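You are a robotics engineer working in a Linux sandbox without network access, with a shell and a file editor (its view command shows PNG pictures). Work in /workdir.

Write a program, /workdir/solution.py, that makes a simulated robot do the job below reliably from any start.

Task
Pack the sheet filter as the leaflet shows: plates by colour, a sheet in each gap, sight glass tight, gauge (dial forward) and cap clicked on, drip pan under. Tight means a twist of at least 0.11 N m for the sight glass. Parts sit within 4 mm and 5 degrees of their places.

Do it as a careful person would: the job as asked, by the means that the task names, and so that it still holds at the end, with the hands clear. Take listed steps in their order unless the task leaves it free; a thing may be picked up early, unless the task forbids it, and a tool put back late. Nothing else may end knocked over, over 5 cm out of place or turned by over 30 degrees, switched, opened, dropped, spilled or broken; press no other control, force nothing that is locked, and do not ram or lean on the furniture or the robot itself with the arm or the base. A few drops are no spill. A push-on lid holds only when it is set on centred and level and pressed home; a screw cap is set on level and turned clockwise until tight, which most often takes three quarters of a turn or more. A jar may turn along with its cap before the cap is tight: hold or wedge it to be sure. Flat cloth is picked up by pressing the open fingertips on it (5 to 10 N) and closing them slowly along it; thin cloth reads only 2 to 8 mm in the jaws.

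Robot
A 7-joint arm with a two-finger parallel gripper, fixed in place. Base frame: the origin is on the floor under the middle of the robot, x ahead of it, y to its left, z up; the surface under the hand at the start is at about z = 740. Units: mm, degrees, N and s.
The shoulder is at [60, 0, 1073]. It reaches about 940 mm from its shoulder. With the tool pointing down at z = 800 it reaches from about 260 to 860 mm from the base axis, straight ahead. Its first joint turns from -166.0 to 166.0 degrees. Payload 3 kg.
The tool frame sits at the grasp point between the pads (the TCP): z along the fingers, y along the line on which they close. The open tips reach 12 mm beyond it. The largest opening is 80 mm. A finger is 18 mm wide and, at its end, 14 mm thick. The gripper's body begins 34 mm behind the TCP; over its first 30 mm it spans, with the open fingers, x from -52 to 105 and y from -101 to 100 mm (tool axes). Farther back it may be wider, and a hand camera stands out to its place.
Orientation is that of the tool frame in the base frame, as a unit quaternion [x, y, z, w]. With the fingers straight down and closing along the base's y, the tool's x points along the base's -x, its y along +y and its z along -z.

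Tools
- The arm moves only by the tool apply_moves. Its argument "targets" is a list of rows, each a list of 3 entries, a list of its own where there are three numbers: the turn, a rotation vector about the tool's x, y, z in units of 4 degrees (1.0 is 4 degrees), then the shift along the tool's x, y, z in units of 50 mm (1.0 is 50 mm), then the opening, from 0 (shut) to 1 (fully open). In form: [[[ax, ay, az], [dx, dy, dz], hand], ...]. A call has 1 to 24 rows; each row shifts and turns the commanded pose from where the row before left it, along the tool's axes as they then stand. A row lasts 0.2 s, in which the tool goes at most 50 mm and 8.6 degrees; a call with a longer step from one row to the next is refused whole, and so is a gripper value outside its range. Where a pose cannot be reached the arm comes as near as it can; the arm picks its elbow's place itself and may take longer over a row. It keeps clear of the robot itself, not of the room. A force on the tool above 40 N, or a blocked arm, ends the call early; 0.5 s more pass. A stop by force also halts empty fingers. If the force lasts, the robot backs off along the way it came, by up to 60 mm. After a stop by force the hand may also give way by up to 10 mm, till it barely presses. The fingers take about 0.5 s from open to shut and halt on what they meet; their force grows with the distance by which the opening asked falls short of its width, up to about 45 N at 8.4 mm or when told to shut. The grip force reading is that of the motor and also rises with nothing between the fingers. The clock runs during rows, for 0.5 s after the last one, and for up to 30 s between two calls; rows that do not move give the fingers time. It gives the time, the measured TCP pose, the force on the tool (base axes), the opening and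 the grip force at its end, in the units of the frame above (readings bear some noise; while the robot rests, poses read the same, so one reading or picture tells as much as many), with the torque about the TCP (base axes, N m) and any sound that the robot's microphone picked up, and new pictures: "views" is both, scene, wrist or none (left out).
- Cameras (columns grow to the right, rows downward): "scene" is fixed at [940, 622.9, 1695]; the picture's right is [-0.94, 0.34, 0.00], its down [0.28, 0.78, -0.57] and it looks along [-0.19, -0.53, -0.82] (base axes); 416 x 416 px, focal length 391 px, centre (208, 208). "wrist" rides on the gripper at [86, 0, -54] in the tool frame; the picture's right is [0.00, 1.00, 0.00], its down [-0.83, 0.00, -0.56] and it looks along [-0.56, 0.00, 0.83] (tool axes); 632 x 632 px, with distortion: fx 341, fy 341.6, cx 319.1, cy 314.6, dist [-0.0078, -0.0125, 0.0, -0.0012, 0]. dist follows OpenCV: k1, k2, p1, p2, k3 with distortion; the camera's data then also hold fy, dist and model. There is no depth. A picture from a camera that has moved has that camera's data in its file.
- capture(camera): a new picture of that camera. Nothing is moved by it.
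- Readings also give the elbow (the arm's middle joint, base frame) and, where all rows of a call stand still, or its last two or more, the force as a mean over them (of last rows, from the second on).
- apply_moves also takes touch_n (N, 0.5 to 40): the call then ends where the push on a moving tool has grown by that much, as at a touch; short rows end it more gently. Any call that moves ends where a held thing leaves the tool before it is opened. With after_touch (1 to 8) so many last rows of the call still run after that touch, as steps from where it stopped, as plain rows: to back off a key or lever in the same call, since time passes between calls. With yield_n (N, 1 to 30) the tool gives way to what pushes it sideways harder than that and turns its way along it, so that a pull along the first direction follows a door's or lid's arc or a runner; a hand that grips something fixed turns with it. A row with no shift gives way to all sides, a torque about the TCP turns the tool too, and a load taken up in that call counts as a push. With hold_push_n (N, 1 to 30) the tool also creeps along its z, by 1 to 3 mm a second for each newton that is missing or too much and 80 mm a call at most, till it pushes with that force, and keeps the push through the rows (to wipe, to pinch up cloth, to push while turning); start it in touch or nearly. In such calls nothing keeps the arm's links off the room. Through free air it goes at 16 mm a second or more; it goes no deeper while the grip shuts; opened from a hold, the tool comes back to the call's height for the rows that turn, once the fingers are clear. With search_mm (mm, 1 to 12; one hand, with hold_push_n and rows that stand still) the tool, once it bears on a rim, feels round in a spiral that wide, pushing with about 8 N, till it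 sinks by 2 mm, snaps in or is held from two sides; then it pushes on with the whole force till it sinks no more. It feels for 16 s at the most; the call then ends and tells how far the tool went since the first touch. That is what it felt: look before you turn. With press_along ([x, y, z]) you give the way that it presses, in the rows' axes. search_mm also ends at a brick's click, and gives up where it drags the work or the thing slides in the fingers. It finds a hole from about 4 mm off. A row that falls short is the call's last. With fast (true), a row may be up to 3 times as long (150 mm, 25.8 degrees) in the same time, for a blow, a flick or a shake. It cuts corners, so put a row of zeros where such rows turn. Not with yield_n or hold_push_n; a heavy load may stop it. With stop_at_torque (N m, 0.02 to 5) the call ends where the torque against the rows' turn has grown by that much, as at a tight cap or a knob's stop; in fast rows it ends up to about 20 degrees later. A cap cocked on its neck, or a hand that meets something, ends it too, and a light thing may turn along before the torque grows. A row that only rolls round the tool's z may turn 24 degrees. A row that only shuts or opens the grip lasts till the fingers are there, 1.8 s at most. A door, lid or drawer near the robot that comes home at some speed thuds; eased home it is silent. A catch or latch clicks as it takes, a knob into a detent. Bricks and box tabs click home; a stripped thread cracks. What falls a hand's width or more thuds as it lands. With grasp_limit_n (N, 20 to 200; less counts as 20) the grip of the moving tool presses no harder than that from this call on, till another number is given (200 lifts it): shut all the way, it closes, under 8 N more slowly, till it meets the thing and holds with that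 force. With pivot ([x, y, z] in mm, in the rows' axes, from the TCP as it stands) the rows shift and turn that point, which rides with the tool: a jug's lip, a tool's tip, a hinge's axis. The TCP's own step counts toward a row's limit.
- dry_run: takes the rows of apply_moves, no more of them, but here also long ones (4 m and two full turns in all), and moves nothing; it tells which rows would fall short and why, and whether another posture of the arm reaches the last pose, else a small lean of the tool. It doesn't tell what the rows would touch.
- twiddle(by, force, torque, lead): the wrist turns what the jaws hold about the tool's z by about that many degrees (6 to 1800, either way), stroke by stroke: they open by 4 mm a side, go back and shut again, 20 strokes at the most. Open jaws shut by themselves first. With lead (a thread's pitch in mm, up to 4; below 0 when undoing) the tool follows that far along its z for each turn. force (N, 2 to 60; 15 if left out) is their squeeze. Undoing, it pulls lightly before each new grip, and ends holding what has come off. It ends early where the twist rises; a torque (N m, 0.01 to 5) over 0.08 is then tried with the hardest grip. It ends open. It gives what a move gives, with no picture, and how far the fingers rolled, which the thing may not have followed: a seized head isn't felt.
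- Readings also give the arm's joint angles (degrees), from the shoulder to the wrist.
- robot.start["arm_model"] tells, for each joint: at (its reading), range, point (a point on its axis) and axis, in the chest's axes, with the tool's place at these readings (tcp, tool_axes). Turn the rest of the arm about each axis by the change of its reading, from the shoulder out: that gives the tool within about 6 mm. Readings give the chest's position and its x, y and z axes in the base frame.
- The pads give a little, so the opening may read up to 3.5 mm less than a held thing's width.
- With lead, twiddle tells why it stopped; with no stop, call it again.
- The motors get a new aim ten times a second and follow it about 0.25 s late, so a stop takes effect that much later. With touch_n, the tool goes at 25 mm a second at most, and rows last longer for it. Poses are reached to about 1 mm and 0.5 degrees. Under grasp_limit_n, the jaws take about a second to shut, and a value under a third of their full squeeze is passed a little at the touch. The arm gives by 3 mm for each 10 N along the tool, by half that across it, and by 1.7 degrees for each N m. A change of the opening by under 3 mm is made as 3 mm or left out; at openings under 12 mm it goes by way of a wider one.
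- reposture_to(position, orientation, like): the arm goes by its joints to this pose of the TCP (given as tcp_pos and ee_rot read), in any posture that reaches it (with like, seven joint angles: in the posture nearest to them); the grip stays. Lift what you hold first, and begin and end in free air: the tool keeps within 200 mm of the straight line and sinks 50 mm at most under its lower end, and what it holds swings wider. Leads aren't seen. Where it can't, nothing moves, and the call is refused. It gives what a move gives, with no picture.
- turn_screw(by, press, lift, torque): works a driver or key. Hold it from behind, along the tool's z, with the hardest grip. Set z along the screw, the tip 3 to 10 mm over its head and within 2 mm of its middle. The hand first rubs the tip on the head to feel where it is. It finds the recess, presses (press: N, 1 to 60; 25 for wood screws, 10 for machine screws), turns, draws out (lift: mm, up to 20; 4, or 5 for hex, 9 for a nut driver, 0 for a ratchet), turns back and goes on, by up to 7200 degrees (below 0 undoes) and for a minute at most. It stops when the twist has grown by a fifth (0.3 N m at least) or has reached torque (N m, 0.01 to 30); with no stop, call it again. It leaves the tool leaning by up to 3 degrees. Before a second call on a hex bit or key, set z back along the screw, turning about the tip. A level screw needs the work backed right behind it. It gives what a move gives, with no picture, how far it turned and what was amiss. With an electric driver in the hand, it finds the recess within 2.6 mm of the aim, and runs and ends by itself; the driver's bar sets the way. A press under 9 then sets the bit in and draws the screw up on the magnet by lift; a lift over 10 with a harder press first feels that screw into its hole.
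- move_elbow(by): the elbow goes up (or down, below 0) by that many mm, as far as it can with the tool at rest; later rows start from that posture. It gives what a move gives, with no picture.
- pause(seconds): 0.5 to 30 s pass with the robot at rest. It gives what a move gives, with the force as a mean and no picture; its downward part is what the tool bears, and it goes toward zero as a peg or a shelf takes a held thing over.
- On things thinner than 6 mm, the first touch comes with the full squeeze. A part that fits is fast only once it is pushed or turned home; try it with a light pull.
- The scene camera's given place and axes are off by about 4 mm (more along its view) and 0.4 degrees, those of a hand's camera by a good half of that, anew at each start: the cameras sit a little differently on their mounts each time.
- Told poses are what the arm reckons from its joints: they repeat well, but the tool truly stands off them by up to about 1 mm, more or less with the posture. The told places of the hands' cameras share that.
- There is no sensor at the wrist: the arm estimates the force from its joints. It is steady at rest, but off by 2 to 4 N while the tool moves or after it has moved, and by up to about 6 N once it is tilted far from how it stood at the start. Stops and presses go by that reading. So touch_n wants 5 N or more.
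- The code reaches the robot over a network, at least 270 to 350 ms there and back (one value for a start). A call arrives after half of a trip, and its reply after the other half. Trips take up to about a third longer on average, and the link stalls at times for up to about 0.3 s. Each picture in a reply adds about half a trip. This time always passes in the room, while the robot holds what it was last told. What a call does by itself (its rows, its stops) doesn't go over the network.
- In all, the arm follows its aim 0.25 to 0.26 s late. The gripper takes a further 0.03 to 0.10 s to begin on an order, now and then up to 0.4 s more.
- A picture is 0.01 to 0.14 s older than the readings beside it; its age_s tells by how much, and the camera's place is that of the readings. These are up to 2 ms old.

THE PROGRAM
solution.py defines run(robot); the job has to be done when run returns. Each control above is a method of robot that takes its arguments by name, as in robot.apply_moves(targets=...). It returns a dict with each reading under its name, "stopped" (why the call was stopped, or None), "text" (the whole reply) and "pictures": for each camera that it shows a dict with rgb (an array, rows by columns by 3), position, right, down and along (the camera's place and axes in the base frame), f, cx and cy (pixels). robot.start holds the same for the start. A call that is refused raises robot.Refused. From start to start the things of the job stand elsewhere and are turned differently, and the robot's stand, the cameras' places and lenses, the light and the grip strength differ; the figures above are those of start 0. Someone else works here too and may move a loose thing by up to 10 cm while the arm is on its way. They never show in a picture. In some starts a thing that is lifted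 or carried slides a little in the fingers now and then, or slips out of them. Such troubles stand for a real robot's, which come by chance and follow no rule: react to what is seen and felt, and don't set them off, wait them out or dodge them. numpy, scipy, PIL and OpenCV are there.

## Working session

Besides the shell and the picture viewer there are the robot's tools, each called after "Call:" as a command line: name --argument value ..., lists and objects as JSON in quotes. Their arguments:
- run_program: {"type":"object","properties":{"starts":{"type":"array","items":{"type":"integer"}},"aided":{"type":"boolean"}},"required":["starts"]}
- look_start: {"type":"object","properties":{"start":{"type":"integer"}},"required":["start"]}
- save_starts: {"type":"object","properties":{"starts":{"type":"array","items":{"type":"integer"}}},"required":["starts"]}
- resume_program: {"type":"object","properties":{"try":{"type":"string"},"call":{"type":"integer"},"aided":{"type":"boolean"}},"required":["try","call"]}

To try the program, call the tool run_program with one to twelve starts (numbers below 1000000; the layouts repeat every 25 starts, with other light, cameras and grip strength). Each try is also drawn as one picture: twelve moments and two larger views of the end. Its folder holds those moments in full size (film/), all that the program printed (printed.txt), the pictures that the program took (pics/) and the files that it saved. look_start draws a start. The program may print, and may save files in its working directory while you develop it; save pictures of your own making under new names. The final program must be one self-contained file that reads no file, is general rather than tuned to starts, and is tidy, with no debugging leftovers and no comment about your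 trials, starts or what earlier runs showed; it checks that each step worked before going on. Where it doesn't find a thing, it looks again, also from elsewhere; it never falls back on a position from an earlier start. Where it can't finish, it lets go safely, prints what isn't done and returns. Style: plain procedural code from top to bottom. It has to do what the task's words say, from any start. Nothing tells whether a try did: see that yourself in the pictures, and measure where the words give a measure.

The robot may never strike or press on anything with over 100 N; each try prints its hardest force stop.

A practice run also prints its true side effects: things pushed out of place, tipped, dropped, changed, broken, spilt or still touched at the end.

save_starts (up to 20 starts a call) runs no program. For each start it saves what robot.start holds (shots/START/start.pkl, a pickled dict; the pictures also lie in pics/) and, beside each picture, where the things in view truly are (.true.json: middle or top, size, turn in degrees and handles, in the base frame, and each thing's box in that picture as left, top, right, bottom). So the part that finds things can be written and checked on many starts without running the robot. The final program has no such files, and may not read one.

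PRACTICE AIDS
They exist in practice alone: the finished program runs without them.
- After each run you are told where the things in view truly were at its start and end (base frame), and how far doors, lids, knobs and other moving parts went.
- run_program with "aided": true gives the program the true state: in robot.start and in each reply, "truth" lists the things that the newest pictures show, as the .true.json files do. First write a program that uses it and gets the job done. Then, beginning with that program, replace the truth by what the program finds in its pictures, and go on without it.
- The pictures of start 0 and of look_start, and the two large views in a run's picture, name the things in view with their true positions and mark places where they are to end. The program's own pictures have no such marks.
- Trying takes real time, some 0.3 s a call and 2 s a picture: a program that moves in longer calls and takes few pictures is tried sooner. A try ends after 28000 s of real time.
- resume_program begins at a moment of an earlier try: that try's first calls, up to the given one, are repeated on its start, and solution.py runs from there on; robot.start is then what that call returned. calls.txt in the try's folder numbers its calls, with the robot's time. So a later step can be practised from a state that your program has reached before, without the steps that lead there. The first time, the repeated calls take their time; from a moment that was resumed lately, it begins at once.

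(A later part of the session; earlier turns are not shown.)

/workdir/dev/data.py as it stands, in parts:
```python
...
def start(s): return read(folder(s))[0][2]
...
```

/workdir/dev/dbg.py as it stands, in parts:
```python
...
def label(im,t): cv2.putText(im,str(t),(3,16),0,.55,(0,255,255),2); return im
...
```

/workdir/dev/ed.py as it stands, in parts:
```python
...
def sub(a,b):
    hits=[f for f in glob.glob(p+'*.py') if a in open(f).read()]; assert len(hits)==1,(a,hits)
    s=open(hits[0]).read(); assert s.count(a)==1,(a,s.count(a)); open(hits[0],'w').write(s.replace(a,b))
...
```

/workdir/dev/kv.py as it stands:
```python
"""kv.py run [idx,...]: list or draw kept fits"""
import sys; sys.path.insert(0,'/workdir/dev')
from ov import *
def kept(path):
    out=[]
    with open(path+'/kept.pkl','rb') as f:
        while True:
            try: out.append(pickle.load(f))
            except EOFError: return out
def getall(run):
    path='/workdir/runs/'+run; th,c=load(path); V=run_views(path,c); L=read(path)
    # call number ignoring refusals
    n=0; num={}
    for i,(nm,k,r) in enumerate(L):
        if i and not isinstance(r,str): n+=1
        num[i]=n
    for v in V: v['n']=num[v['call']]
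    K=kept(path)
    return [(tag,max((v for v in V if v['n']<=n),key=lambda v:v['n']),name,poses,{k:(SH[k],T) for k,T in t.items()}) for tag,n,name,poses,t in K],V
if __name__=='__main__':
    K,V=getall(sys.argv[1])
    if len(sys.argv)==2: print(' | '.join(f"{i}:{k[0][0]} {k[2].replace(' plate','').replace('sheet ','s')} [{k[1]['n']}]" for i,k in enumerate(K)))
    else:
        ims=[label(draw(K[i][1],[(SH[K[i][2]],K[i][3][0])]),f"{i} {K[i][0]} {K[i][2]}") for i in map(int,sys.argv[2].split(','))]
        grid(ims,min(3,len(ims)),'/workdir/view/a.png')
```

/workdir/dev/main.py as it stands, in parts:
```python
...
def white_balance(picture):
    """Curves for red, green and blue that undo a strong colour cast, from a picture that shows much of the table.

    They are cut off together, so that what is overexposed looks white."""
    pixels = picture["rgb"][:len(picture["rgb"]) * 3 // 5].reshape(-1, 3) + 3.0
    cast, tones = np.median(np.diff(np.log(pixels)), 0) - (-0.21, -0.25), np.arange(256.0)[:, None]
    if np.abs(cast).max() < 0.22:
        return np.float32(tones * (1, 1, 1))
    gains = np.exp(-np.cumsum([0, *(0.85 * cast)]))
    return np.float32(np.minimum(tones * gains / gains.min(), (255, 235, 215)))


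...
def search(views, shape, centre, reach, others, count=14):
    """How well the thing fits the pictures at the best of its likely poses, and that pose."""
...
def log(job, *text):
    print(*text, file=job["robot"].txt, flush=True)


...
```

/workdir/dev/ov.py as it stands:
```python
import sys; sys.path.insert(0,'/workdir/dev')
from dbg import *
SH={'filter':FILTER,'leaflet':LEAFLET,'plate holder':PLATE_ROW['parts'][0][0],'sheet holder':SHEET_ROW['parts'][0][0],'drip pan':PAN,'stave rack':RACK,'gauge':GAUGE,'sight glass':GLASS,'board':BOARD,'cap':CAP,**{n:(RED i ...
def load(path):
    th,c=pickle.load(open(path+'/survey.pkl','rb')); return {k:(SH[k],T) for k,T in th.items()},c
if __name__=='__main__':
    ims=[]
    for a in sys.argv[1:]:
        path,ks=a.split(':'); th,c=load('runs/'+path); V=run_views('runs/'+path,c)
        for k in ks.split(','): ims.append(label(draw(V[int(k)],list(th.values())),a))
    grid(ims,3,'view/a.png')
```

```bash
cd /workdir; cat runs/062_start1220/log.txt | cut -c1-150 | head -70; sed -n 1,123p dev/src/h_survey.py; sed -n 120,177p dev/src/g_search.py
```

```text
  [1] 1.6 repos n0  [488.7, 247.6, 1144.1] F [-0.9, 1.1, 0.2] w 80.0 0.0 q [30, -10, 0, 118, 0, 75, 0]
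  [2] capture wrist
  [3] 4.2 repos n0  [554.5, -0.8, 1143.7] F [1.1, -0.1, -0.3] w 80.0 0.1 q [1, -10, -1, 118, 0, 75, 0]
  [4] capture wrist
  [5] 7.4 repos n0  [489.2, -246.9, 1144.2] F [-0.2, -0.1, 0.7] w 80.0 0.1 q [-29, -10, -1, 118, 0, 75, 0]
  [6] capture wrist
  [7] 12.4 repos n0  [307.5, -428.1, 1144.2] F [-0.2, 1.1, 0.6] w 80.0 0.1 q [-57, -10, -3, 118, 0, 75, 0]
  [8] capture wrist
  [9] 18.2 repos n0  [307.2, 428.5, 1143.9] F [0.4, 1.5, -0.3] w 80.0 0.0 q [59, -10, 1, 118, 0, 75, 0]
  [10] capture wrist
  [11] 23.9 repos n0  [59.7, 494.6, 1143.9] F [0.6, 0.1, -0.2] w 80.0 0.1 q [90, -10, 0, 118, 0, 75, 0]
  [12] capture wrist
  [13] 30.7 repos n0  [60.5, -495.5, 1143.9] F [0.0, 0.5, 1.0] w 80.0 0.0 q [-86, -10, -3, 118, 0, 75, 0]
  [14] capture wrist
  [15] 39.5 repos n0  [409.5, 350.5, 1143.8] F [0.1, 0.3, 0.2] w 80.0 0.1 q [43, -10, 2, 118, 0, 75, 0]
  [16] capture wrist
  [17] 42.8 repos n0  [538.2, 128.5, 1144.4] F [-0.4, 0.1, -0.6] w 80.0 0.0 q [15, -10, 0, 118, 0, 75, 0]
  [18] capture wrist
  [19] 45.5 repos n0  [538.1, -128.0, 1143.8] F [-0.4, -0.5, 0.7] w 80.0 0.0 q [-15, -10, 0, 118, 0, 75, 0]
  [20] capture wrist
  [21] 47.9 repos n0  [408.9, -349.7, 1144.1] F [0.1, 1.4, -0.5] w 80.0 0.1 q [-44, -10, -2, 118, 0, 75, 0]
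  [22] capture wrist
TROUBLE again: the filter is not to be seen
  [23] 56.6 apply n4 {'touch_n': 15} [409.7, -349.4, 1176.3] F [-0.1, 0.7, 0.1] w 80.0 0.1 q [-43, -10, -2, 114, 0, 80, 0]
  [24] 60.5 repos n0  [489.2, 246.4, 1144.3] F [-0.4, 0.1, 0.4] w 80.0 0.0 q [29, -10, 1, 118, 0, 75, 0]
  [25] capture wrist
  [26] 63.8 repos n0  [555.1, 0.6, 1144.1] F [-0.1, 0.7, 0.8] w 80.0 0.0 q [2, -10, -1, 118, 0, 75, 0]
  [27] capture wrist
  [28] 66.3 repos n0  [488.8, -247.4, 1144.0] F [0.0, -1.1, 0.6] w 80.0 0.0 q [-28, -10, -2, 118, 0, 75, 0]
  [29] capture wrist
  [30] 71.2 repos n0  [306.7, -428.4, 1144.6] F [0.6, -0.4, 1.4] w 80.0 0.1 q [-58, -10, -2, 118, 0, 75, 0]
  [31] capture wrist
  [32] 76.9 repos n0  [307.5, 428.7, 1144.1] F [-0.4, -0.8, 1.2] w 80.0 0.0 q [56, -10, 4, 118, 1, 75, 0]
  [33] capture wrist
  [34] 82.3 repos n0  [59.9, 495.1, 1144.2] F [0.1, 1.1, 1.5] w 80.0 0.2 q [90, -10, 0, 118, 0, 75, 0]
  [35] capture wrist
  [36] 89.2 repos n0  [59.8, -494.9, 1144.1] F [0.5, 0.5, -0.7] w 80.0 0.1 q [-85, -10, -5, 118, 0, 75, 0]
  [37] capture wrist
  [38] 97.5 repos n0  [410.1, 350.3, 1144.4] F [0.2, -0.4, -0.3] w 80.0 0.1 q [40, -10, 4, 118, 1, 75, -1]
  [39] capture wrist
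  [40] 100.8 repos n0  [537.6, 129.1, 1144.1] F [0.5, -0.4, 0.2] w 80.0 0.0 q [15, -10, 0, 118, 0, 75, 0]
  [41] capture wrist
  [42] 103.2 repos n0  [537.3, -127.9, 1144.2] F [0.0, 0.9, -0.1] w 80.0 0.1 q [-14, -10, -1, 118, 0, 75, 0]
  [43] capture wrist
  [44] 105.7 repos n0  [409.0, -350.1, 1144.3] F [-0.3, -0.7, 0.5] w 80.0 0.1 q [-43, -10, -2, 118, 0, 75, 0]
  [45] capture wrist
  [46] 114.6 repos n0  [490.5, 219.6, 1158.9] F [0.4, -1.0, 1.9] w 80.0 0.1 q [27, -14, 0, 121, 0, 73, 27]


# ---------------------------------------------------------------- finding the things

def others_than(job, *names):
    return [thing for name, thing in job["things"].items() if name not in names]


def middle_of(job, name):
    shape, T = job["things"][name]
    return carry(T, shape["middle"])


def on_filter(job, x, y, z, yaw=0):
    return job["things"]["filter"][1] @ flat(x, y, z, yaw)


def facing_front(job, T):
    """Of the two poses that a thing which looks the same from both ends may have, the one that faces as the filter."""
    return T @ flat(0, 0, 0, 180 * (angle_between(T[:3, 0], on_filter(job, 0, 0, 0)[:3, 0]) > 90))


def look_round(job, target, distances, bearings, pitch=65, name=None):
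    return [look_at(job, target, distances, bearing, pitch, name) for bearing in bearings]


def calibrate(job, views, T, reaches):
    """Fits the filter's pose together with the hand camera's seat on its mount."""
    T, _ = refine(views, FILTER, T, others_than(job, "filter"), FILTER["play"], reaches,
                  camera_play=(3, 3, 5, 0.4, 0.4, 0.4))
    job["correction"] = inverse(views[0]["told"]) @ views[0]["eye"]
    job["things"]["filter"] = FILTER, T


def find_filter(job):
    """Sweeps the table from high up, then looks at the filter from three sides. Gives these three pictures.

    Which end is which shows in the gauge's socket and the sight glass's stud."""
    views, foot = [], job["arm"]["point"][0] * (1, 1, 0) + TABLE * Z
    for bearings in ((30, 0, -30), (-60, 60), (90, -90), (45, 15, -15, -45)):
        views += [look_at(job, foot + 600 * turn(Z, bearing)[:, 0], (500, 560), pitch=68) for bearing in bearings]
        rating, T = search(views, FILTER, foot + 400 * X, 750, [])
        if rating < 0.12:
            continue
        views += look_round(job, carry(T, 80 * Z), (330, 380, 430), (0, -75, 75))
        calibrate(job, views, search(views[-3:], FILTER, T[:3, 3], 60, [])[1], (12, 8, 6, 4, 3, 2, 2))
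        ways = [fit(views[-3:], FILTER, on_filter(job, 0, 0, 0, yaw), []) for yaw in (0, 180)]
        ports = [refine(views[-3:], PORTS, T, [(FILTER, T)], (0.3, 0.3, 0.3, 0, 0, 0.1), (3, 2))[1] for _, T in ways]
        rating, T = ways[np.argmax(ports)]
        note(job, f"filter", rating, T)
        log(job, f"ports {ports[0]:.2f} {ports[1]:.2f}")
        if rating > 0.25 and abs(ports[0] - ports[1]) > 0.1:
            calibrate(job, views, T, (4, 3, 2, 2))
            return views[-3:]
    raise Trouble("the filter is not to be seen")


def find(job, name, shape, views, centre, reach):
    """Searches the pictures for a thing. If it isn't in them, looks again from elsewhere and searches more widely."""
    others, close = others_than(job, name), (230, 280, 350, 430, 480)
    rating, T = search(views, shape, centre, reach, others)
    for attempt in range(3):
        note(job, name, rating, T)
        if rating > 0.33:
            break
        if attempt == 0:
            fresh = look_round(job, centre if rating < 0.15 else carry(T, shape["middle"]), close, (-60, 0, 60), 75)
        else:
            reach += 150
            fresh = [view for way in ways_round(120) for view in look_round(
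                job, centre + 0.4 * reach * turn(Z, 60 * attempt) @ way, close[2:], (-30, 30))]
        rating, T = best_of([(rating, T), search(fresh, shape, centre, reach, others, 20)])
    if rating < 0.25:
        raise Trouble(f"the {name} is not to be seen")
    job["things"][name] = shape, T


def ends_seen(views, row, T, others):
    """How well the pictures show the worse of a row's two ends. It is poor if the row's pose is off by a slot."""
    parts = [(shape, T @ place) for shape, place in row["parts"]]
    return min(refine(views, *parts[k], others + parts[:k] + parts[k + 1:], (0.5,) * 6, (3, 2))[1]
               for k in (1, len(parts) - 1))


def find_row(job, row, names, views, centre):
    """Finds a holder with its flat things."""
    find(job, names[0], row, views, centre, 450)
    found, others = job["things"][names[0]][1], others_than(job, names[0])
    views = views + [look_at(job, carry(found, row["middle"]), (380, 430, 480), pitch=80)]
    T = max((found @ doubt for doubt in (pose(), *row["doubts"])), key=lambda T: ends_seen(views, row, T, others))
    log(job, "ends", [round(ends_seen(views, row, found @ d, others), 2) for d in (pose(), *row["doubts"])])
    for name, (shape, place) in zip(names, row["parts"]):
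        job["homes"][name] = facing_front(job, T @ place)
        job["things"][name] = shape, job["homes"][name]


def survey(job):
    """Finds the filter, what stands round it and the parts. The hand stays high until the tall things are known."""
    views = find_filter(job)
    inlet_side, outlet_side = on_filter(job, -250, 0, 40)[:3, 3], on_filter(job, 320, 0, 0)[:3, 3]
    views += look_round(job, inlet_side, (430, 480), (0,)) + look_round(job, outlet_side, (450, 500), (0, -50, 50))
    with suppress(Trouble):
        find(job, "leaflet", LEAFLET, views, middle_of(job, "filter"), 550)
    find_row(job, PLATE_ROW, ["plate holder"] + PLATES, views, inlet_side)
    find_row(job, SHEET_ROW, ["sheet holder"] + SHEETS, views, inlet_side)
    find(job, "drip pan", PAN, views, outlet_side, 450)
    with suppress(Trouble):
        find(job, "stave rack", RACK, views[-3:], outlet_side, 380)
    job["floor"] = TABLE + 100

    views += [look_at(job, on_filter(job, x, 0, 110)[:3, 3], (200, 240, 290), bearing, pitch)
              for x, bearing, pitch in ((60, 60, 45), (0, 0, 80), (-60, -60, 45))]
    calibrate(job, views, on_filter(job, 0, 0, 0), (4, 3, 2, 2))
    note(job, "filter", *fit(views, FILTER, on_filter(job, 0, 0, 0), others_than(job, "filter")))
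    views = views[4:7] + look_round(job, outlet_side, (280, 330, 380), (-60, 0, 60), 70)
    for name, shape in (("gauge", GAUGE), ("sight glass", GLASS), ("board", BOARD)):
        find(job, name, shape, views, outlet_side, 230)
    job["things"]["board"] = BOARD, facing_front(job, job["things"]["board"][1])
    rating, T = search(views, CAP, outlet_side, 230, others_than(job))
    note(job, "cap", rating, T)
    if rating > 0.2:
        job["things"]["cap"] = CAP, T
    job["floor"] = TABLE
def propose(views, shape, centre, reach, others, count):
    """The likeliest poses of a thing that lies in one of its rests, turned any way, within reach of a point."""
    solid = [(other, T) for other, T in others if "holder" not in other]
    for view in views:
        prepare(view, solid)
    step = np.clip(shape["radius"] / 14, 5, 14)
    grid = np.mgrid[-reach:reach:step, -reach:reach:step, :1].reshape(3, -1).T
    grid = grid[np.linalg.norm(grid, axis=1) < reach] + (centre[0], centre[1], TABLE)
    probes = np.mgrid[-1:2, -1:2, :1].reshape(3, -1).T * shape["radius"] * 0.3
    found = []
    for rest, span in shape["rests"]:
        middle = carry(rest, shape["middle"])
        pixels = [project(view, grid[:, None] + middle[2] * Z + probes) for view in views]
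        tint = agreed(*zip(*[read_maps(view, "colours", shape["colours"][0], at, np.ones(at.shape[:2], bool))
                             for view, at in zip(views, pixels)]))
        likely = grid[np.argsort(-tint)[:min(2500, (tint > 0.05).sum())]]
        for yaw in np.arange(0, span, np.degrees(1.5 * step / shape["radius"])) if len(likely) else ():
            T = flat(0, 0, 0, yaw) @ pose(-middle * (1, 1, 0)) @ rest
            places = likely[np.argsort(-rate_poses(views, shape, T[:3, :3], likely + T[:3, 3], rough=True))[:120]]
            rating = rate_poses(views, shape, T[:3, :3], places + T[:3, 3])
            found += [(rating[k], pose(places[k]) @ T) for k in np.argsort(-rating)[:count]]
    kept = []
    for _, T in sorted(found, key=lambda pair: -pair[0]):
        marks = carry(T, shape["at"][:40])
        gaps = [np.linalg.norm(marks - other, axis=1).max() for _, other in kept]
        alike = sum(np.linalg.norm((marks - other).mean(0)) < 0.5 * shape["radius"] for _, other in kept)
        if min(gaps, default=np.inf) > 2.5 * step and alike < count / 2 and distance_to(solid, marks).min() > -step:
            kept.append((T, marks))
        if len(kept) == count:
            break
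    return [T for T, _ in kept]


def fit(views, shape, T, others, play=None):
    """Refines a pose. Gives how well the thing then fits the pictures, and the pose."""
    reaches = (10, 7, 4, 3, 2) if shape["radius"] > 120 else (7, 5, 3, 2, 2)
    T, share = refine(views, shape, T, others, play or shape["play"], reaches)
    return share * colour_share(views, shape, T, others), T


def best_of(found):
    return max(found, key=lambda pair: pair[0], default=(0.0, None))


def search(views, shape, centre, reach, others, count=14):
    """How well the thing fits the pictures at the best of its likely poses, and that pose."""
    found = [fit(views, shape, T, others) for T in propose(views, shape, centre, reach, others, count)]
    hops = np.clip(shape["radius"] / 16, 2.5, 9) * np.array(ways_round(30))
    for doubts, ring in ((shape["doubts"], []), ([], hops[::2]), ([], hops[1::2])):
        rating, T = best_of(found)
        if rating > 0.1:
            guesses = [T @ doubt for doubt in doubts] + [pose(turn(Z, yaw_of(T)) @ hop) @ T for hop in ring]
            found += [fit(views, shape, guess, others) for guess in guesses]
    rating, T = best_of(found)
    if "fallen" in shape and 0.05 < rating < 0.55:
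        rating, T = search(views, shape["fallen"], carry(T, shape["middle"]), 50, others)
        found.append((0.8 * rating, T))
    return best_of(found)
```

```bash
cd /workdir; grep -n "TROUBLE" runs/062_*/log.txt | cut -c1-150 | awk -F: '{print $1, $3 $4}' | uniq -c; python3 - <<'E'
import sys; sys.path.insert(0,'/workdir/dev')
from ov import *
import glob
fs=sorted(glob.glob('runs/062_start1220/pics/*wrist.png'))
print(len(fs))
ims=[label(cv2.resize(cv2.imread(f)[...,::-1].copy(),(440,440)),f[-16:]) for f in fs[:6]]
cv2.imwrite('view/a.png',np.vstack([np.hstack(ims[:3]),np.hstack(ims[3:6])])[...,::-1])
E
```

```text
      1 runs/062_start1194/log.txt TROUBLE the sheet 5 doesn't go down
      3 runs/062_start1194/log.txt TROUBLE there is no way to hold the sheet 5
      3 runs/062_start1194/log.txt TROUBLE the sheet 5 is not where it was
      1 runs/062_start1194/log.txt TROUBLE the fingers missed the sheet 5
      2 runs/062_start1194/log.txt TROUBLE the sheet 5 is not where it was
      1 runs/062_start1194/log.txt TROUBLE again the sheet 5 is not where it was
      3 runs/062_start1194/log.txt TROUBLE the sheet 5 is not where it was
      1 runs/062_start1194/log.txt TROUBLE there is no way to hold the sheet 5
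      6 runs/062_start1194/log.txt TROUBLE the sheet 5 is not where it was
      1 runs/062_start1220/log.txt TROUBLE again the filter is not to be seen
23
```

View /workdir/view/a.png

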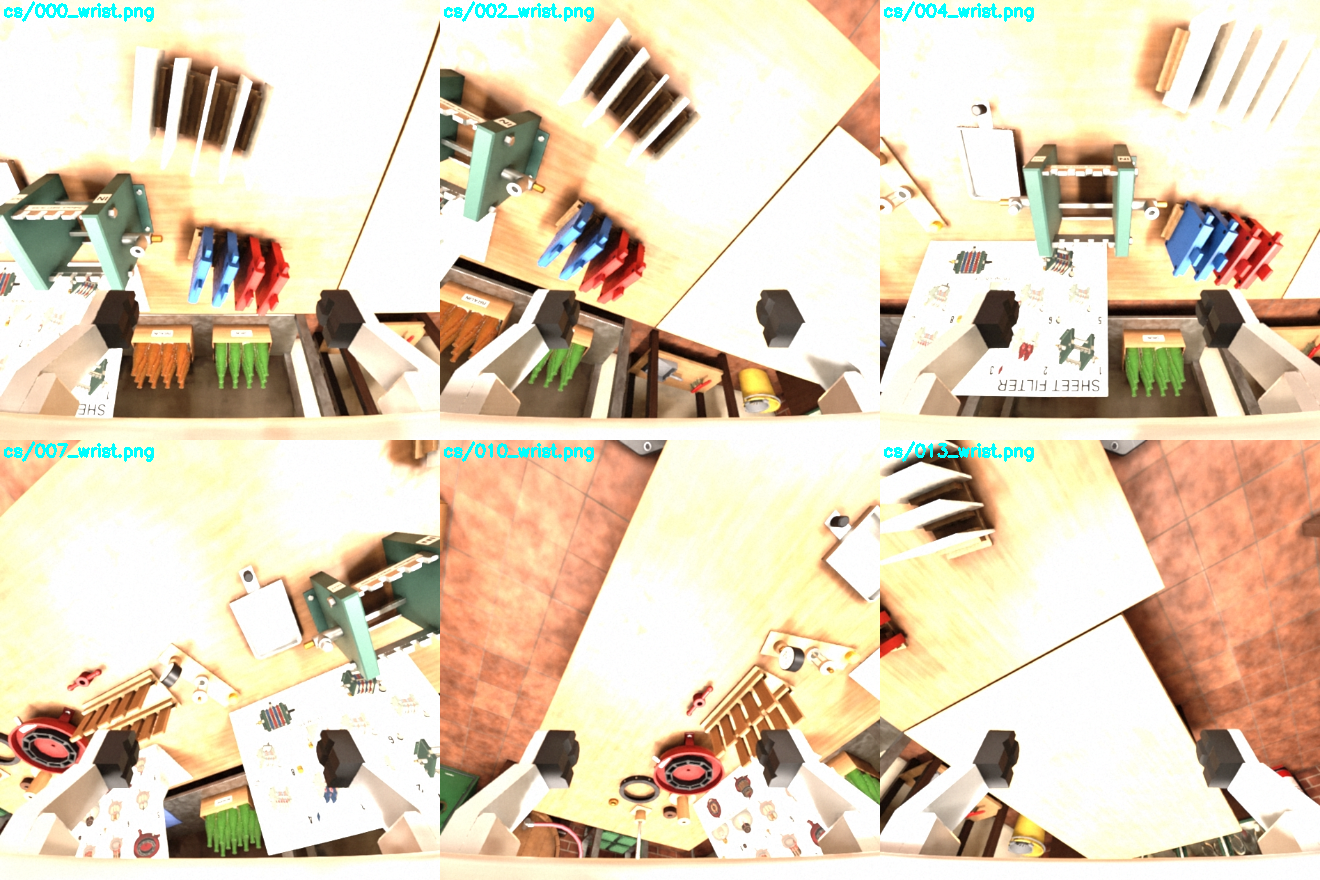

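```bash
cd /workdir; n=$(grep -n "plan sheet 5" runs/062_start1194/log.txt | head -1 | cut -d: -f1); sed -n "$n,+100p" runs/062_start1194/log.txt | grep -v "repos\|capture" | cut -c1-150; python3 dev/kv.py 062_start1194 | tr '|' '\n' | grep -i "s5" | tr '\n' '|'
```

```text
plan sheet 5: direct 40 best 40 of 1 here 204 there 144
  [189] 431.5 apply n2  [679.1, 140.0, 1016.1] F [0.4, -0.4, 1.5] w 23.5 0.0 q [12, 18, 1, 103, -1, 60, -46] mean force: [0.42, -0.47, 1.44]
confirm1 sheet 5 moved [0.2 0. ] colour 0.97 1.00 [-384.    47.2   10. ] yaw -33.9 tilt 0.0
  [192] 437.3 apply n1  [667.6, -269.0, 884.8] F [-0.2, -1.6, 1.9] w 23.5 0.0 q [-26, 38, 2, 90, 1, 62, -171]
  [193] 439.4 apply n4 {'touch_n': 8} [663.4, -265.2, 854.1] F [0.2, -1.9, 1.8] w 23.5 0.1 q [-24, 39, 0, 92, 2, 58, -171]
  [194] 440.9 apply n2  [663.5, -265.2, 854.4] F [0.3, -1.9, 1.7] w 3.5 42.6 q [-24, 39, 0, 92, 2, 58, -171] mean force: [0.2, -1.88, 1.75]
took sheet 5 lean 10 drop 16 o24
  [195] 443.4 apply n8  [663.4, -266.3, 994.2] F [-0.5, -1.8, 0.5] w 3.5 42.1 q [-25, 29, 1, 87, 1, 73, -171]
in hand sheet 5 0.87 [ 4.4  0.2 18.9] [ 0.1 23.7  0.1]
  [200] 452.2 apply n3  [721.5, 185.6, 1052.6] F [-0.5, -1.1, 0.7] w 3.2 41.9 q [13, 62, 4, 22, 4, 120, -164] out of reach, approached as far as the a
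  [201] 453.3 apply n1  [722.5, 185.6, 1043.5] F [-1.0, -1.8, 1.0] w 3.0 41.8 q [11, 56, 6, 35, 2, 114, -164]
  [202] 456.6 apply n14 {'touch_n': 8} [729.4, 185.6, 997.0] F [-0.9, -1.8, 2.1] w 3.0 42.1 q [11, 55, 6, 42, 2, 106, -164] stopped in row 7: the forc
  [203] 457.9 apply n2  [727.8, 185.3, 997.4] F [0.8, -2.0, 1.4] w 3.0 42.1 q [12, 63, 6, 28, 2, 115, -164] out of reach, approached as far as the arm
  [204] 459.2 apply n10 {'touch_n': 8} [727.6, 185.4, 995.6] F [-0.5, -1.7, 3.5] w 3.0 41.7 q [12, 63, 6, 28, 2, 115, -164] stopped in row 1: the forc
set down left 94.2 over 89.8
  [205] 460.6 apply n2  [726.6, 185.3, 996.8] F [-0.7, -2.3, 0.4] w 3.0 41.7 q [12, 61, 6, 31, 2, 114, -164] out of reach, approached as far as the ar
in hand sheet 5 1.00 [2.2 0.  3.2] [-0.   8.   0.2]
  [207] 462.5 apply n2  [725.8, 185.0, 996.6] F [-0.6, -2.3, 1.4] w 3.0 41.5 q [11, 60, 6, 33, 2, 113, -164] out of reach, approached as far as the ar
  [208] 463.6 apply n1  [726.4, 185.2, 995.1] F [-4.2, -2.1, 13.7] w 3.0 42.5 q [12, 62, 6, 31, 2, 114, -164]
  [209] 464.9 apply n14 {'touch_n': 8} [726.2, 184.9, 994.9] F [-1.4, -1.8, 6.0] w 3.0 42.1 q [12, 62, 6, 30, 2, 114, -164] stopped in row 1: the forc
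  [210] 466.0 apply n2  [725.5, 184.6, 994.8] F [0.5, -1.8, 5.0] w 3.0 42.4 q [12, 64, 6, 26, 2, 116, -164] out of reach, approached as far as the arm
  [211] 467.4 apply n10 {'touch_n': 8} [725.2, 184.6, 994.7] F [-0.7, -1.9, 3.5] w 3.0 41.6 q [12, 64, 6, 27, 2, 116, -164] stopped in row 2: the forc
set down left 89.9 over 83.5
  [212] 468.5 apply n2  [725.2, 184.6, 994.7] F [-0.4, -1.9, 2.3] w 3.0 42.0 q [12, 64, 6, 27, 2, 116, -164] out of reach, approached as far as the ar
in hand sheet 5 0.94 [-0.4 -0.   0.3] [-0. -0.  0.]
  [214] 470.1 apply n1  [725.3, 183.5, 994.7] F [0.0, -0.5, 1.9] w 3.0 42.0 q [12, 63, 5, 29, 3, 115, -164]
  [215] 471.2 apply n1  [725.7, 182.6, 994.4] F [-5.7, -2.0, 16.9] w 3.0 41.3 q [12, 64, 4, 26, 4, 117, -164]
  [216] 472.5 apply n14 {'touch_n': 8} [725.9, 182.8, 994.6] F [-0.6, -1.2, 5.4] w 3.0 41.7 q [12, 65, 4, 24, 4, 117, -164] stopped in row 1: the forc
  [217] 473.6 apply n2  [725.9, 182.8, 994.6] F [-0.6, -1.1, 5.0] w 3.0 42.5 q [12, 65, 4, 24, 4, 117, -164] out of reach, approached as far as the ar
  [218] 474.9 apply n10 {'touch_n': 8} [725.9, 182.8, 994.6] F [-0.7, -1.5, 2.6] w 3.0 42.4 q [12, 66, 4, 23, 4, 118, -164] stopped in row 1: the forc
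set down left 89.8 over 83.4
  [219] 476.0 apply n2  [724.5, 182.4, 994.8] F [-0.4, -0.9, 1.8] w 3.0 42.0 q [12, 64, 4, 27, 4, 117, -164] out of reach, approached as far as the ar
in hand sheet 5 0.50 [-0.1 -0.3  0. ] [-0.1 -0.6 -0.4]
  [221] 479.2 apply n1  [722.5, 183.3, 994.2] F [0.7, -1.8, 1.8] w 3.0 42.0 q [12, 58, 4, 38, 3, 111, -164]
  [222] 480.3 apply n1  [723.0, 183.6, 993.7] F [-4.6, -2.2, 14.6] w 3.0 42.0 q [12, 59, 4, 36, 3, 112, -164]
  [223] 481.5 apply n14 {'touch_n': 8} [723.0, 183.8, 993.8] F [-2.4, -1.5, 4.1] w 3.0 42.0 q [12, 59, 4, 36, 3, 112, -164] stopped in row 1: the forc
  [224] 482.7 apply n2  [721.7, 183.7, 993.1] F [-0.6, -1.9, 4.4] w 3.0 42.4 q [12, 64, 5, 26, 3, 117, -164] out of reach, approached as far as the ar
  [225] 484.0 apply n10 {'touch_n': 8} [721.7, 183.5, 993.2] F [0.4, -1.5, 2.3] w 3.0 42.5 q [12, 64, 5, 27, 3, 117, -164] stopped in row 2: the force
set down left 88.5 over 82.2
  [226] 485.2 apply n2  [721.2, 183.1, 993.6] F [-0.2, -1.5, 1.5] w 3.0 41.7 q [12, 66, 5, 23, 3, 119, -164] out of reach, approached as far as the ar
in hand sheet 5 0.93 [-0.2  0.3  0.1] [ 0.3  0.  -0.4]
  [228] 486.9 apply n1  [720.8, 182.7, 994.0] F [0.7, -0.4, 1.4] w 3.0 42.2 q [12, 67, 5, 21, 3, 120, -164] out of reach, approached as far as the arm
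  [229] 488.1 apply n1  [720.9, 182.9, 992.8] F [-4.5, -0.9, 14.3] w 3.0 42.1 q [11, 62, 7, 30, 1, 116, -164]
  [230] 489.6 apply n14 {'touch_n': 8} [721.0, 182.9, 992.9] F [-2.5, -2.7, 5.8] w 3.0 42.4 q [11, 62, 8, 30, 1, 116, -163] stopped in row 2: the forc
  [231] 490.7 apply n2  [721.0, 182.6, 992.9] F [-0.5, -0.6, 5.2] w 3.0 41.4 q [11, 63, 8, 28, 0, 117, -163] out of reach, approached as far as the ar
  [232] 492.1 apply n10 {'touch_n': 8} [720.9, 182.8, 992.9] F [-0.2, -1.4, 4.3] w 3.0 42.7 q [11, 63, 8, 28, 0, 117, -163] stopped in row 2: the forc
set down left 88.6 over 82.0
  [233] 493.4 apply n2  [721.1, 182.3, 993.0] F [-0.3, -1.1, 4.3] w 3.0 42.1 q [11, 64, 8, 28, 0, 117, -163] out of reach, approached as far as the ar
TROUBLE the sheet 5 doesn't go down
  [234] 494.4 apply n1  [715.0, 181.6, 1016.1] F [-1.5, -2.0, 1.2] w 3.0 42.6 q [11, 62, 9, 27, 0, 119, -162]
  [235] 497.0 apply n24 {'touch_n': 8} [720.2, 182.9, 993.0] F [0.0, -1.6, 2.3] w 3.0 41.7 q [11, 64, 8, 27, 1, 117, -163] stopped in row 4: the force
  [236] 498.1 apply n2  [720.2, 182.9, 993.0] F [0.1, -1.4, 1.8] w 3.0 41.8 q [11, 64, 8, 27, 1, 117, -163] out of reach, approached as far as the arm
  [237] 499.5 apply n24 {'touch_n': 8} [719.6, 182.5, 992.7] F [-1.2, -0.7, 3.4] w 3.0 42.3 q [11, 64, 9, 27, 0, 118, -163] stopped in row 2: the forc
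  [238] 500.6 apply n1  [719.7, 182.5, 992.7] F [-1.1, -0.8, 2.8] w 3.0 42.4 q [11, 64, 9, 27, 0, 118, -163] mean force: [-1.11, -0.78, 2.87]
  [239] 502.2 apply n2  [720.6, 182.0, 992.7] F [-0.4, -0.8, 1.9] w 13.0 0.1 q [11, 64, 9, 27, 0, 118, -163] mean force: [-0.52, -0.85, 2.1]
  [240] 503.6 apply n4  [720.3, 182.2, 993.6] F [0.9, -1.2, 1.6] w 13.0 0.0 q [10, 63, 8, 29, 1, 117, -163] out of reach, approached as far as the arm
  [241] 505.3 apply n2  [720.2, 182.1, 993.5] F [1.2, -1.3, 1.6] w 80.0 0.0 q [10, 63, 8, 29, 1, 117, -163] mean force: [1.07, -1.21, 1.57]
confirm2 sheet 5 moved [1.5 2.3] colour 0.85 0.34 [ 49.9 -21.6 120.8] yaw 2.2 tilt 11.8
sheet 5 0.32 [197.4  19.3   4.8] yaw 87.7 tilt 7.8
sheet 5 0.32 [197.4  19.3   4.8] yaw 87.7 tilt 7.8
sheet 5 0.50 [312.5  96.5   2.1] yaw 89.4 tilt 16.1
confirm2 sheet 5 moved [7.1 5.3] colour 0.88 0.46 [317.7  95.2   6.8] yaw 90.7 tilt 17.3
off 292.6 90.6
 24:c s5 [191] | 25:h s5 [199] | 26:h s5 [206] | 27:h s5 [213] | 28:h s5 [220] | 29:h s5 [227] | 30:c s5 [245] | 31:c s5 [269] | 32:c s5 [275] | 33:c s5 [281] | 34:c s5 [287] | 35:c s5 [293] | 36:c s5 [299] | 37:c s5 [305] | 38:c s5 [308] | 39:c s5 [314] | 40:c s5 [326] | 41:c s5 [329] | 42:c s5 [335] | 43:c s5 [341] | 44:c s5 [344] | 45:c s5 [350] | 46:c s5 [387] | 47:c s5 [390] | 48:c s5 [400] | 49:c s5 [406] | 50:c s5 [409] | 51:c s5 [415] | 52:c s5 [421] | 53:c s5 [424] | 54:c s5 [430] | 55:c s5 [436] | 56:c s5 [440] | 57:c s5 [446] | 58:c s5 [482] | 59:c s5 [485] | 60:c s5 [491] | 61:c s5 [515] | 62:c s5 [518] | 63:c s5 [524] | 64:c s5 [530] | 65:c s5 [536] | 66:c s5 [542] | 67:c s5 [545] | 68:c s5 [551] | 69:c s5 [557] | 70:c s5 [560] | 71:c s5 [566] | 72:c s5 [572] | 73:c s5 [575] | 74:c s5 [581] | 75:c s5 [618] | 76:c s5 [621] | 77:c s5 [627] | 78:c s5 [633] |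 79:c s5 [636] | 80:c s5 [642] | 81:c s5 [648] | 82:c s5 [651] | 83:c s5 [657] | 84:c s5 [663]|
```

```bash
cd /workdir; cat > /tmp/x1.py <<'E'
import glob,cv2,numpy as np,re
seen={}
for f in sorted(glob.glob('runs/*/pics/000_wrist.png')):
    s=int(re.search(r'start(\d+)',f)[1]); seen[s]=f
rows=[]
for s,f in seen.items():
    im=cv2.imread(f)[...,::-1]; p=im[:len(im)*3//5].reshape(-1,3)+3.0
    cast=np.median(np.diff(np.log(p)),0)-(-0.21,-0.25)
    ok=p.max(1)<252
    cast2=np.median(np.diff(np.log(p[ok])),0)-(-0.21,-0.25)
    rows.append((1-ok.mean(),(p.min(1)>245).mean(),s,cast.round(2),cast2.round(2),np.median(p,0),f[5:8]))
rows.sort(key=lambda r:-r[0]); print(len(rows))
for r in rows[:22]: print(f"{r[0]:.2f} {r[1]:.2f}",*r[2:])
print()
for r in rows[22:]:
    if max(abs(r[3]).max(),abs(r[4]).max())>0.2: print(f"{r[0]:.2f} {r[1]:.2f}",*r[2:])
E
python3 /tmp/x1.py; cat dev/src/d_motion.py; ls dev/*.py
```

```text
202
0.81 0.55 1220 [0.21 0.24] [-0.   -0.04] [257. 257. 254.] 062
0.29 0.00 23 [-0.   -0.03] [-0.06 -0.03] [229. 185. 144.] 024
0.15 0.00 1034 [-0.43 -0.27] [-0.45 -0.29] [231. 119.  69.] 046
0.14 0.02 1004 [0.12 0.09] [0.03 0.05] [199. 155. 123.] 036
0.10 0.05 105 [0.01 0.05] [-0.02  0.04] [156. 111.  90.] 057
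0.10 0.01 22 [-0.02 -0.  ] [-0.04 -0.02] [151. 114.  91.] 024
0.08 0.00 1178 [-0.05 -0.1 ] [-0.06 -0.11] [195. 149. 108.] 061
0.07 0.02 110 [0.04 0.06] [0.03 0.05] [187. 151. 121.] 058
0.06 0.03 1036 [0.01 0.06] [0.   0.05] [174. 147. 120.] 037
0.05 0.00 1058 [ 0.04 -0.  ] [ 0.03 -0.01] [169. 136. 112.] 046
0.05 0.02 62 [-0.    0.07] [-0.01  0.06] [161. 113.  93.] 027
0.04 0.01 1073 [-0.03 -0.05] [-0.04 -0.05] [223. 171. 126.] 047
0.04 0.00 1156 [-0.03 -0.03] [-0.03 -0.03] [207. 160. 120.] 055
0.04 0.02 47 [-0.03  0.03] [-0.05  0.02] [168. 118.  94.] 027
0.04 0.04 1106 [-0.04  0.04] [-0.05  0.03] [190. 144. 112.] 052
0.04 0.00 37 [-0.04 -0.03] [-0.04 -0.04] [210. 159. 113.] 026
0.04 0.01 1198 [-0.07 -0.03] [-0.07 -0.03] [193. 144. 106.] 062
0.04 0.03 1153 [-0.01 -0.03] [-0.02 -0.04] [201. 157. 113.] 054
0.04 0.03 1056 [-0.    0.01] [-0.01  0.01] [190. 147. 113.] 046
0.03 0.02 1059 [-0.02  0.03] [-0.02  0.03] [218. 172. 136.] 046
0.03 0.00 1147 [-0.03 -0.  ] [-0.04 -0.  ] [197. 145. 110.] 052
0.03 0.00 34 [-0.02 -0.03] [-0.02 -0.04] [226. 178. 133.] 025


# ---------------------------------------------------------------- moving

def tool_pose(job):
    return pose(job["reply"]["tcp_pos"], Rotation.from_quat(job["reply"]["ee_rot"]).as_matrix())


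def width(job):
    return job["reply"]["grip_width"]


def send(job, rows, **options):
    job["reply"] = job["robot"].apply_moves(targets=rows, **options)
    job["clicked"] |= "snap" in str(job["reply"].get("heard"))
    if job["reply"]["stopped"]:
        job["aim"] = tool_pose(job)
        if any(word in job["reply"]["stopped"] for word in ("blocked", "limit")):
            raise Trouble(f"the arm ran into something ({job['reply']['stopped']})")
    return job["reply"]["stopped"]


def rest_rows(job, count):
    return [[[0, 0, 0], [0, 0, 0], job["hand"]]] * count


def line_rows(job, start, goal, step, swing=8.0):
    """Rows along the straight line between two tool poses."""
    distance, angle = apart(start, goal)
    count = int(max(distance / step, angle / swing)) + 1
    stops = [between(start, goal, k / count) for k in range(count + 1)]
    moves = [inverse(a) @ b for a, b in zip(stops, stops[1:])]
    return [[(rotation_vector(m[:3, :3]) / 4).tolist(), (m[:3, 3] / 50).tolist(), job["hand"]] for m in moves]


def slide(job, goal, step=30.0, **options):
    """Moves the tool along a straight line. Gives the reason if it was stopped."""
    rows, job["aim"] = line_rows(job, job["aim"], goal, step), goal
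    for k in range(0, len(rows), 24):
        stopped = send(job, rows[k:k + 24], **options)
        if stopped:
            return stopped
    return None


def set_opening(job, opening, **options):
    job["hand"] = float(np.clip(opening / 80, 0, 1))
    send(job, rest_rows(job, 2), **options)


def has_hold(job, thickness):
    return max(0.8, thickness - 4.5) < width(job) < thickness + 3


def feel_to(job, goal, force=8):
    """Moves straight to a pose unless something is in the way. Gives the distance that is left.

    The force reading drifts, so a touch counts only if it comes again at the same place."""
    start, last = job["aim"], np.inf
    for _ in range(8):
        if not slide(job, goal, 10, touch_n=force):
            return 0.0
        left = apart(tool_pose(job), goal)[0]
        if left < 2.5 or abs(left - last) < 2 or job["held"] and not has_hold(job, job["held"]["thickness"]):
            break
        last = left
        slide(job, between(goal, start, min(1, (left + 4) / apart(start, goal)[0])))
    return left


def back_off(job):
    """Moves the empty hand a short way, to where it has the most room."""
    here, ways = tool_pose(job), unit(np.mgrid[-1:2, -1:2, -1:2].reshape(3, -1).T)
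    poses = np.array([pose(distance * way) @ here for way in ways for distance in (8, 16, 24, 32)])
    joints, reached = solve_joints(job["arm"], poses, np.tile(job["reply"]["joint angles"], (len(poses), 1)), 14)
    room = np.where(reached, clearance(job, joints, width(job)), -np.inf).reshape(-1, 4)
    merit = np.minimum(room, 20).mean(1) + room.min(1).clip(None, 0) - ways @ here[:3, 2]
    job["aim"] = here
    feel_to(job, poses[4 * merit.argmax() + 3], 15)


def carried_points(job):
    """Points on the held thing, as it is and as it may come to hang, in the tool frame."""
    if not job["held"]:
        return None
    shape = job["held"]["shape"]
    points = np.vstack([shape["corners"][::1 + len(shape["corners"]) // 40], shape["at"][:50]])
    return carry(job["held"]["pose"], np.vstack([points - sag * Z for sag in {0, shape["sag"]}]))


def spare_room(job, route):
    """By how much each place of a route is wider than wanted; less is wanted near the route's ends."""
    joints = np.vstack([np.linspace(a, b, int(np.abs(b - a).max() / 1.5) + 3) for a, b in zip(route, route[1:])])
    room = clearance(job, joints, width(job), load=carried_points(job))
    gone = np.r_[0, np.linalg.norm(np.diff(tool_poses(job["arm"], joints)[:, :3, 3], axis=0), axis=1).cumsum()]
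    return room - np.minimum(22, np.minimum(room[0] + 0.2 * gone, room[-1] + 0.2 * (gone[-1] - gone)))


def tightened(job, route):
    """A detour, pulled as straight as the room allows."""
    for share in (1, 0.5, 0.5, 0.5, 0.25, 0.25, 0.25):
        for k in range(1, len(route) - 1):
            trial = route.copy()
            trial[k] += share * ((route[k - 1] + route[k + 1]) / 2 - route[k])
            if spare_room(job, trial).min() > -3:
                route = trial
    return route


def plan_route(job, goal):
    """Postures by way of which the arm gets to a posture: straight, swung up from the shoulder, or by a detour."""
    start, up, dice = np.array(job["reply"]["joint angles"]), -np.eye(7)[1], np.random.default_rng(0)
    routes = [[start, goal]]
    for lift in (2, 4, 6, 9, 13, 18, 26, 38):
        routes += [[start, (start + goal) / 2 + lift * up, goal], [start, goal + lift * up, goal],
                   [start, start + lift * up, goal], [start, start + lift * up, goal + lift * up, goal]]
    detour = start + np.outer((0, 0.02, 0.1, 0.9, 0.98, 1), goal - start) + np.outer((0, 1, 8, 8, 1, 0), up)
    low, high = job["arm"]["limits"].T
    least, spare = np.inf, None
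    for attempt in range(600):
        route = np.array(routes[attempt] if attempt < len(routes) else detour)
        if attempt >= len(routes):
            route[dice.integers(1, 5)] += dice.uniform(0.2, 1.5) * dice.normal(size=7) * (5, 4, 0, 7, 3, 6, 6)
        if not ((low < route) & (route < high)).all():
            continue
        room = spare_room(job, route)
        if room.min() > -3:
            return list((route if attempt < len(routes) else tightened(job, route))[1:])
        if attempt >= len(routes) and np.square(np.minimum(room, 0)).sum() < least:
            detour, least, spare = route, np.square(np.minimum(room, 0)).sum(), room.min()
    if spare is None or spare < -9:
        raise Trouble("there is no free way for the arm")
    return list(detour[1:])


def swing_to(job, joints, goal=None, splits=3):
    """One move by the joints; made in halves if the robot refuses it whole."""
    goal = tool_poses(job["arm"], joints[None])[0] if goal is None else goal
    try:
        job["reply"] = job["robot"].reposture_to(position=goal[:3, 3].tolist(), like=joints.tolist(),
                                                 orientation=Rotation.from_matrix(goal[:3, :3]).as_quat().tolist())
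    except job["robot"].Refused as refusal:
        if splits == 0:
            raise Trouble(f"the arm can't get there ({refusal})")
        swing_to(job, (joints + job["reply"]["joint angles"]) / 2, splits=splits - 1)
        return swing_to(job, joints, goal, splits - 1)
    job["aim"] = tool_pose(job) if job["reply"]["stopped"] else goal
    if job["reply"]["stopped"]:
        raise Trouble(f"the arm was stopped on its way ({job['reply']['stopped']})")


def travel(job, goal):
    """Brings the tool to a pose, clear of all that is known to be on the table."""
    joints, reached = solve_joints(job["arm"], goal[None], plain_postures(job["arm"], goal[None]), 30)
    if not reached[0]:
        raise Trouble("a pose is out of reach")
    route = plan_route(job, joints[0])
    for stop in route:
        swing_to(job, stop, goal if stop is route[-1] else None)
dev/armov.py
dev/ba.py
dev/capflip.py
dev/cast.py
dev/cast2.py
dev/data.py
dev/dbg.py
dev/devsol.py
dev/dragx.py
dev/e1.py
dev/e2.py
dev/e3.py
dev/ed.py
dev/elbow.py
dev/faultsol.py
dev/final.py
dev/final_out.py
dev/final_v1.py
dev/final_v2.py
dev/fr.py
dev/geo.py
dev/harness.py
dev/hv.py
dev/inhand.py
dev/inhand2.py
dev/kin.py
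dev/kv.py
dev/leaferr.py
dev/lf.py
dev/lib.py
dev/m1.py
dev/m2.py
dev/m3.py
dev/m4.py
dev/main.py
dev/mont.py
dev/opt.py
dev/ov.py
dev/panfit.py
dev/panfit2.py
dev/panmap.py
dev/pfit.py
dev/rec.py
dev/shots.py
dev/slips.py
dev/sm.py
dev/st.py
dev/sv.py
dev/t.py
dev/t1.py
dev/t2.py
dev/t3.py
dev/t4.py
dev/t5.py
dev/t6.py
dev/top.py
dev/tr.py
dev/unused.py
dev/vis.py
dev/why.py
dev/wrap.py
```

```bash
cd /workdir; cat > /tmp/e2.py <<'E'
import sys; sys.path.insert(0,'/workdir/dev')
from ed import *
sub('''    cast, tones = np.median(np.diff(np.log(pixels)), 0) - (-0.21, -0.25), np.arange(256.0)[:, None]
''','''    pixels = pixels[pixels.max(1) <= max(252, np.percentile(pixels.max(1), 5))]
    cast, tones = np.median(np.diff(np.log(pixels)), 0) - (-0.21, -0.25), np.arange(256.0)[:, None]
''')
E
python3 /tmp/e2.py; sh dev/build.sh; cat dev/ov.py | head -70; grep -n "def rate_paths" -A32 dev/src/c_arm.py; grep -n "def rate_grips" -A32 dev/src/i_grips.py
```

```text
import sys; sys.path.insert(0,'/workdir/dev')
from dbg import *
SH={'filter':FILTER,'leaflet':LEAFLET,'plate holder':PLATE_ROW['parts'][0][0],'sheet holder':SHEET_ROW['parts'][0][0],'drip pan':PAN,'stave rack':RACK,'gauge':GAUGE,'sight glass':GLASS,'board':BOARD,'cap':CAP,**{n:(RED if 'red' in n else BLUE) for n in PLATES},**{n:SHEET for n in SHEETS}}
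def load(path):
    th,c=pickle.load(open(path+'/survey.pkl','rb')); return {k:(SH[k],T) for k,T in th.items()},c
if __name__=='__main__':
    ims=[]
    for a in sys.argv[1:]:
        path,ks=a.split(':'); th,c=load('runs/'+path); V=run_views('runs/'+path,c)
        for k in ks.split(','): ims.append(label(draw(V[int(k)],list(th.values())),a))
    grid(ims,3,'view/a.png')
120:def rate_paths(job, paths, opening, skip=(), need=1.0, load=None):
121-    """The cost of following each list of tool poses up to each of its poses; infinite where it can't be done."""
122-    arm, paths = job["arm"], np.asarray(paths)
123-    cost, alive, joints = np.full(paths.shape[:2], np.inf), np.arange(len(paths)), plain_postures(arm, paths[:, 0])
124-    for k in range(paths.shape[1]):
125-        joints, reached = solve_joints(arm, paths[alive, k], joints, 14 if k else 30)
126-        alive, joints = alive[reached], joints[reached]
127-        room = clearance(job, joints, opening, skip, load) - need
128-        alive, joints, room = alive[room > 0], joints[room > 0], room[room > 0]
129-        to_limit = np.minimum(joints - arm["limits"][:, 0], arm["limits"][:, 1] - joints).min(1)
130-        strain = (np.maximum(0, 25 - to_limit) * 2 + np.maximum(0, 60 - joints[:, 3]) * 1.5
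131-                  + np.maximum(0, 20 - np.abs(joints[:, 5])) * 3 + np.abs(joints[:, 4]) * 0.1)
132-        cost[alive, k] = strain + 40 / (1 + room / 3)
133-    return np.maximum.accumulate(cost, 1)
24:def rate_grips(job, name, T, grips, placing=False, need=1.0):
25-    """For each family of grips that the arm can make on a thing at a pose: the least cost, and the grip."""
26-    shape, best = job["things"][name][0], {}
27-    if not grips:
28-        return best
29-    tools = T @ np.array([grip["pose"] for grip in grips])
30-    tilt = np.degrees(np.arccos(np.clip(-tools[:, 2, 2], -1, 1)))
31-    openings = np.array([grip["thickness"] + shape["release"] if placing else grip["opening"] for grip in grips])
32-    lifted, bother = raised(tools, shape["lift"] + placing * shape["sag"]), 0.6 * tilt + hindrance(job, tools)
33-    tools[:, 2, 3] += [placing * grip["drop"] for grip in grips]
34-    paths = np.stack([tools, drawn_back(tools, 25), drawn_back(tools), lifted], 1)
35-    for opening in np.unique(openings[tilt < 70]):
36-        some = np.flatnonzero((openings == opening) & (tilt < 70))
37-        for k, cost in zip(some, rate_paths(job, paths[some], opening, (name,), need)[:, -1]):
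38-            family, cost = grips[k]["family"] or id(grips[k]), cost + bother[k] + grips[k]["cost"] / 2
39-            if cost < best.get(family, (np.inf,))[0]:
40-                best[family] = cost, grips[k]
41-    return best
42-
43-
44-def link(taking, placing):
45-    """The cheapest way to take a thing and place it without changing the hold: cost, first grip and second grip."""
46-    return min(((taking[family][0] + placing[family][0], taking[family][1], placing[family][1])
47-                for family in taking if family in placing), key=lambda way: way[0], default=(np.inf, None, None))
48-
49-
50-def free_stands(job, name):
51-    """Poses in which a thing can be set down on bare table between the other things, within easy reach."""
52-    shape, others = job["things"][name][0], others_than(job, name)
53-    known = [carry(T, other["corners"] * (other is not LEAFLET))[:, :2] for other, T in job["things"].values()]
54-    hull = ConvexHull(np.vstack(known + [on_filter(job, 0, PAN_ENTRY - 60, 0)[:2, 3]])).equations
55-    spots = carry(on_filter(job, 0, 0, 0), np.mgrid[-500:500:15, -400:400:15, 5:6].reshape(3, -1).T)
56-    spots = spots[(spots[:, :2] @ hull[:, :2].T + hull[:, 2] < -20).all(1)]
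```

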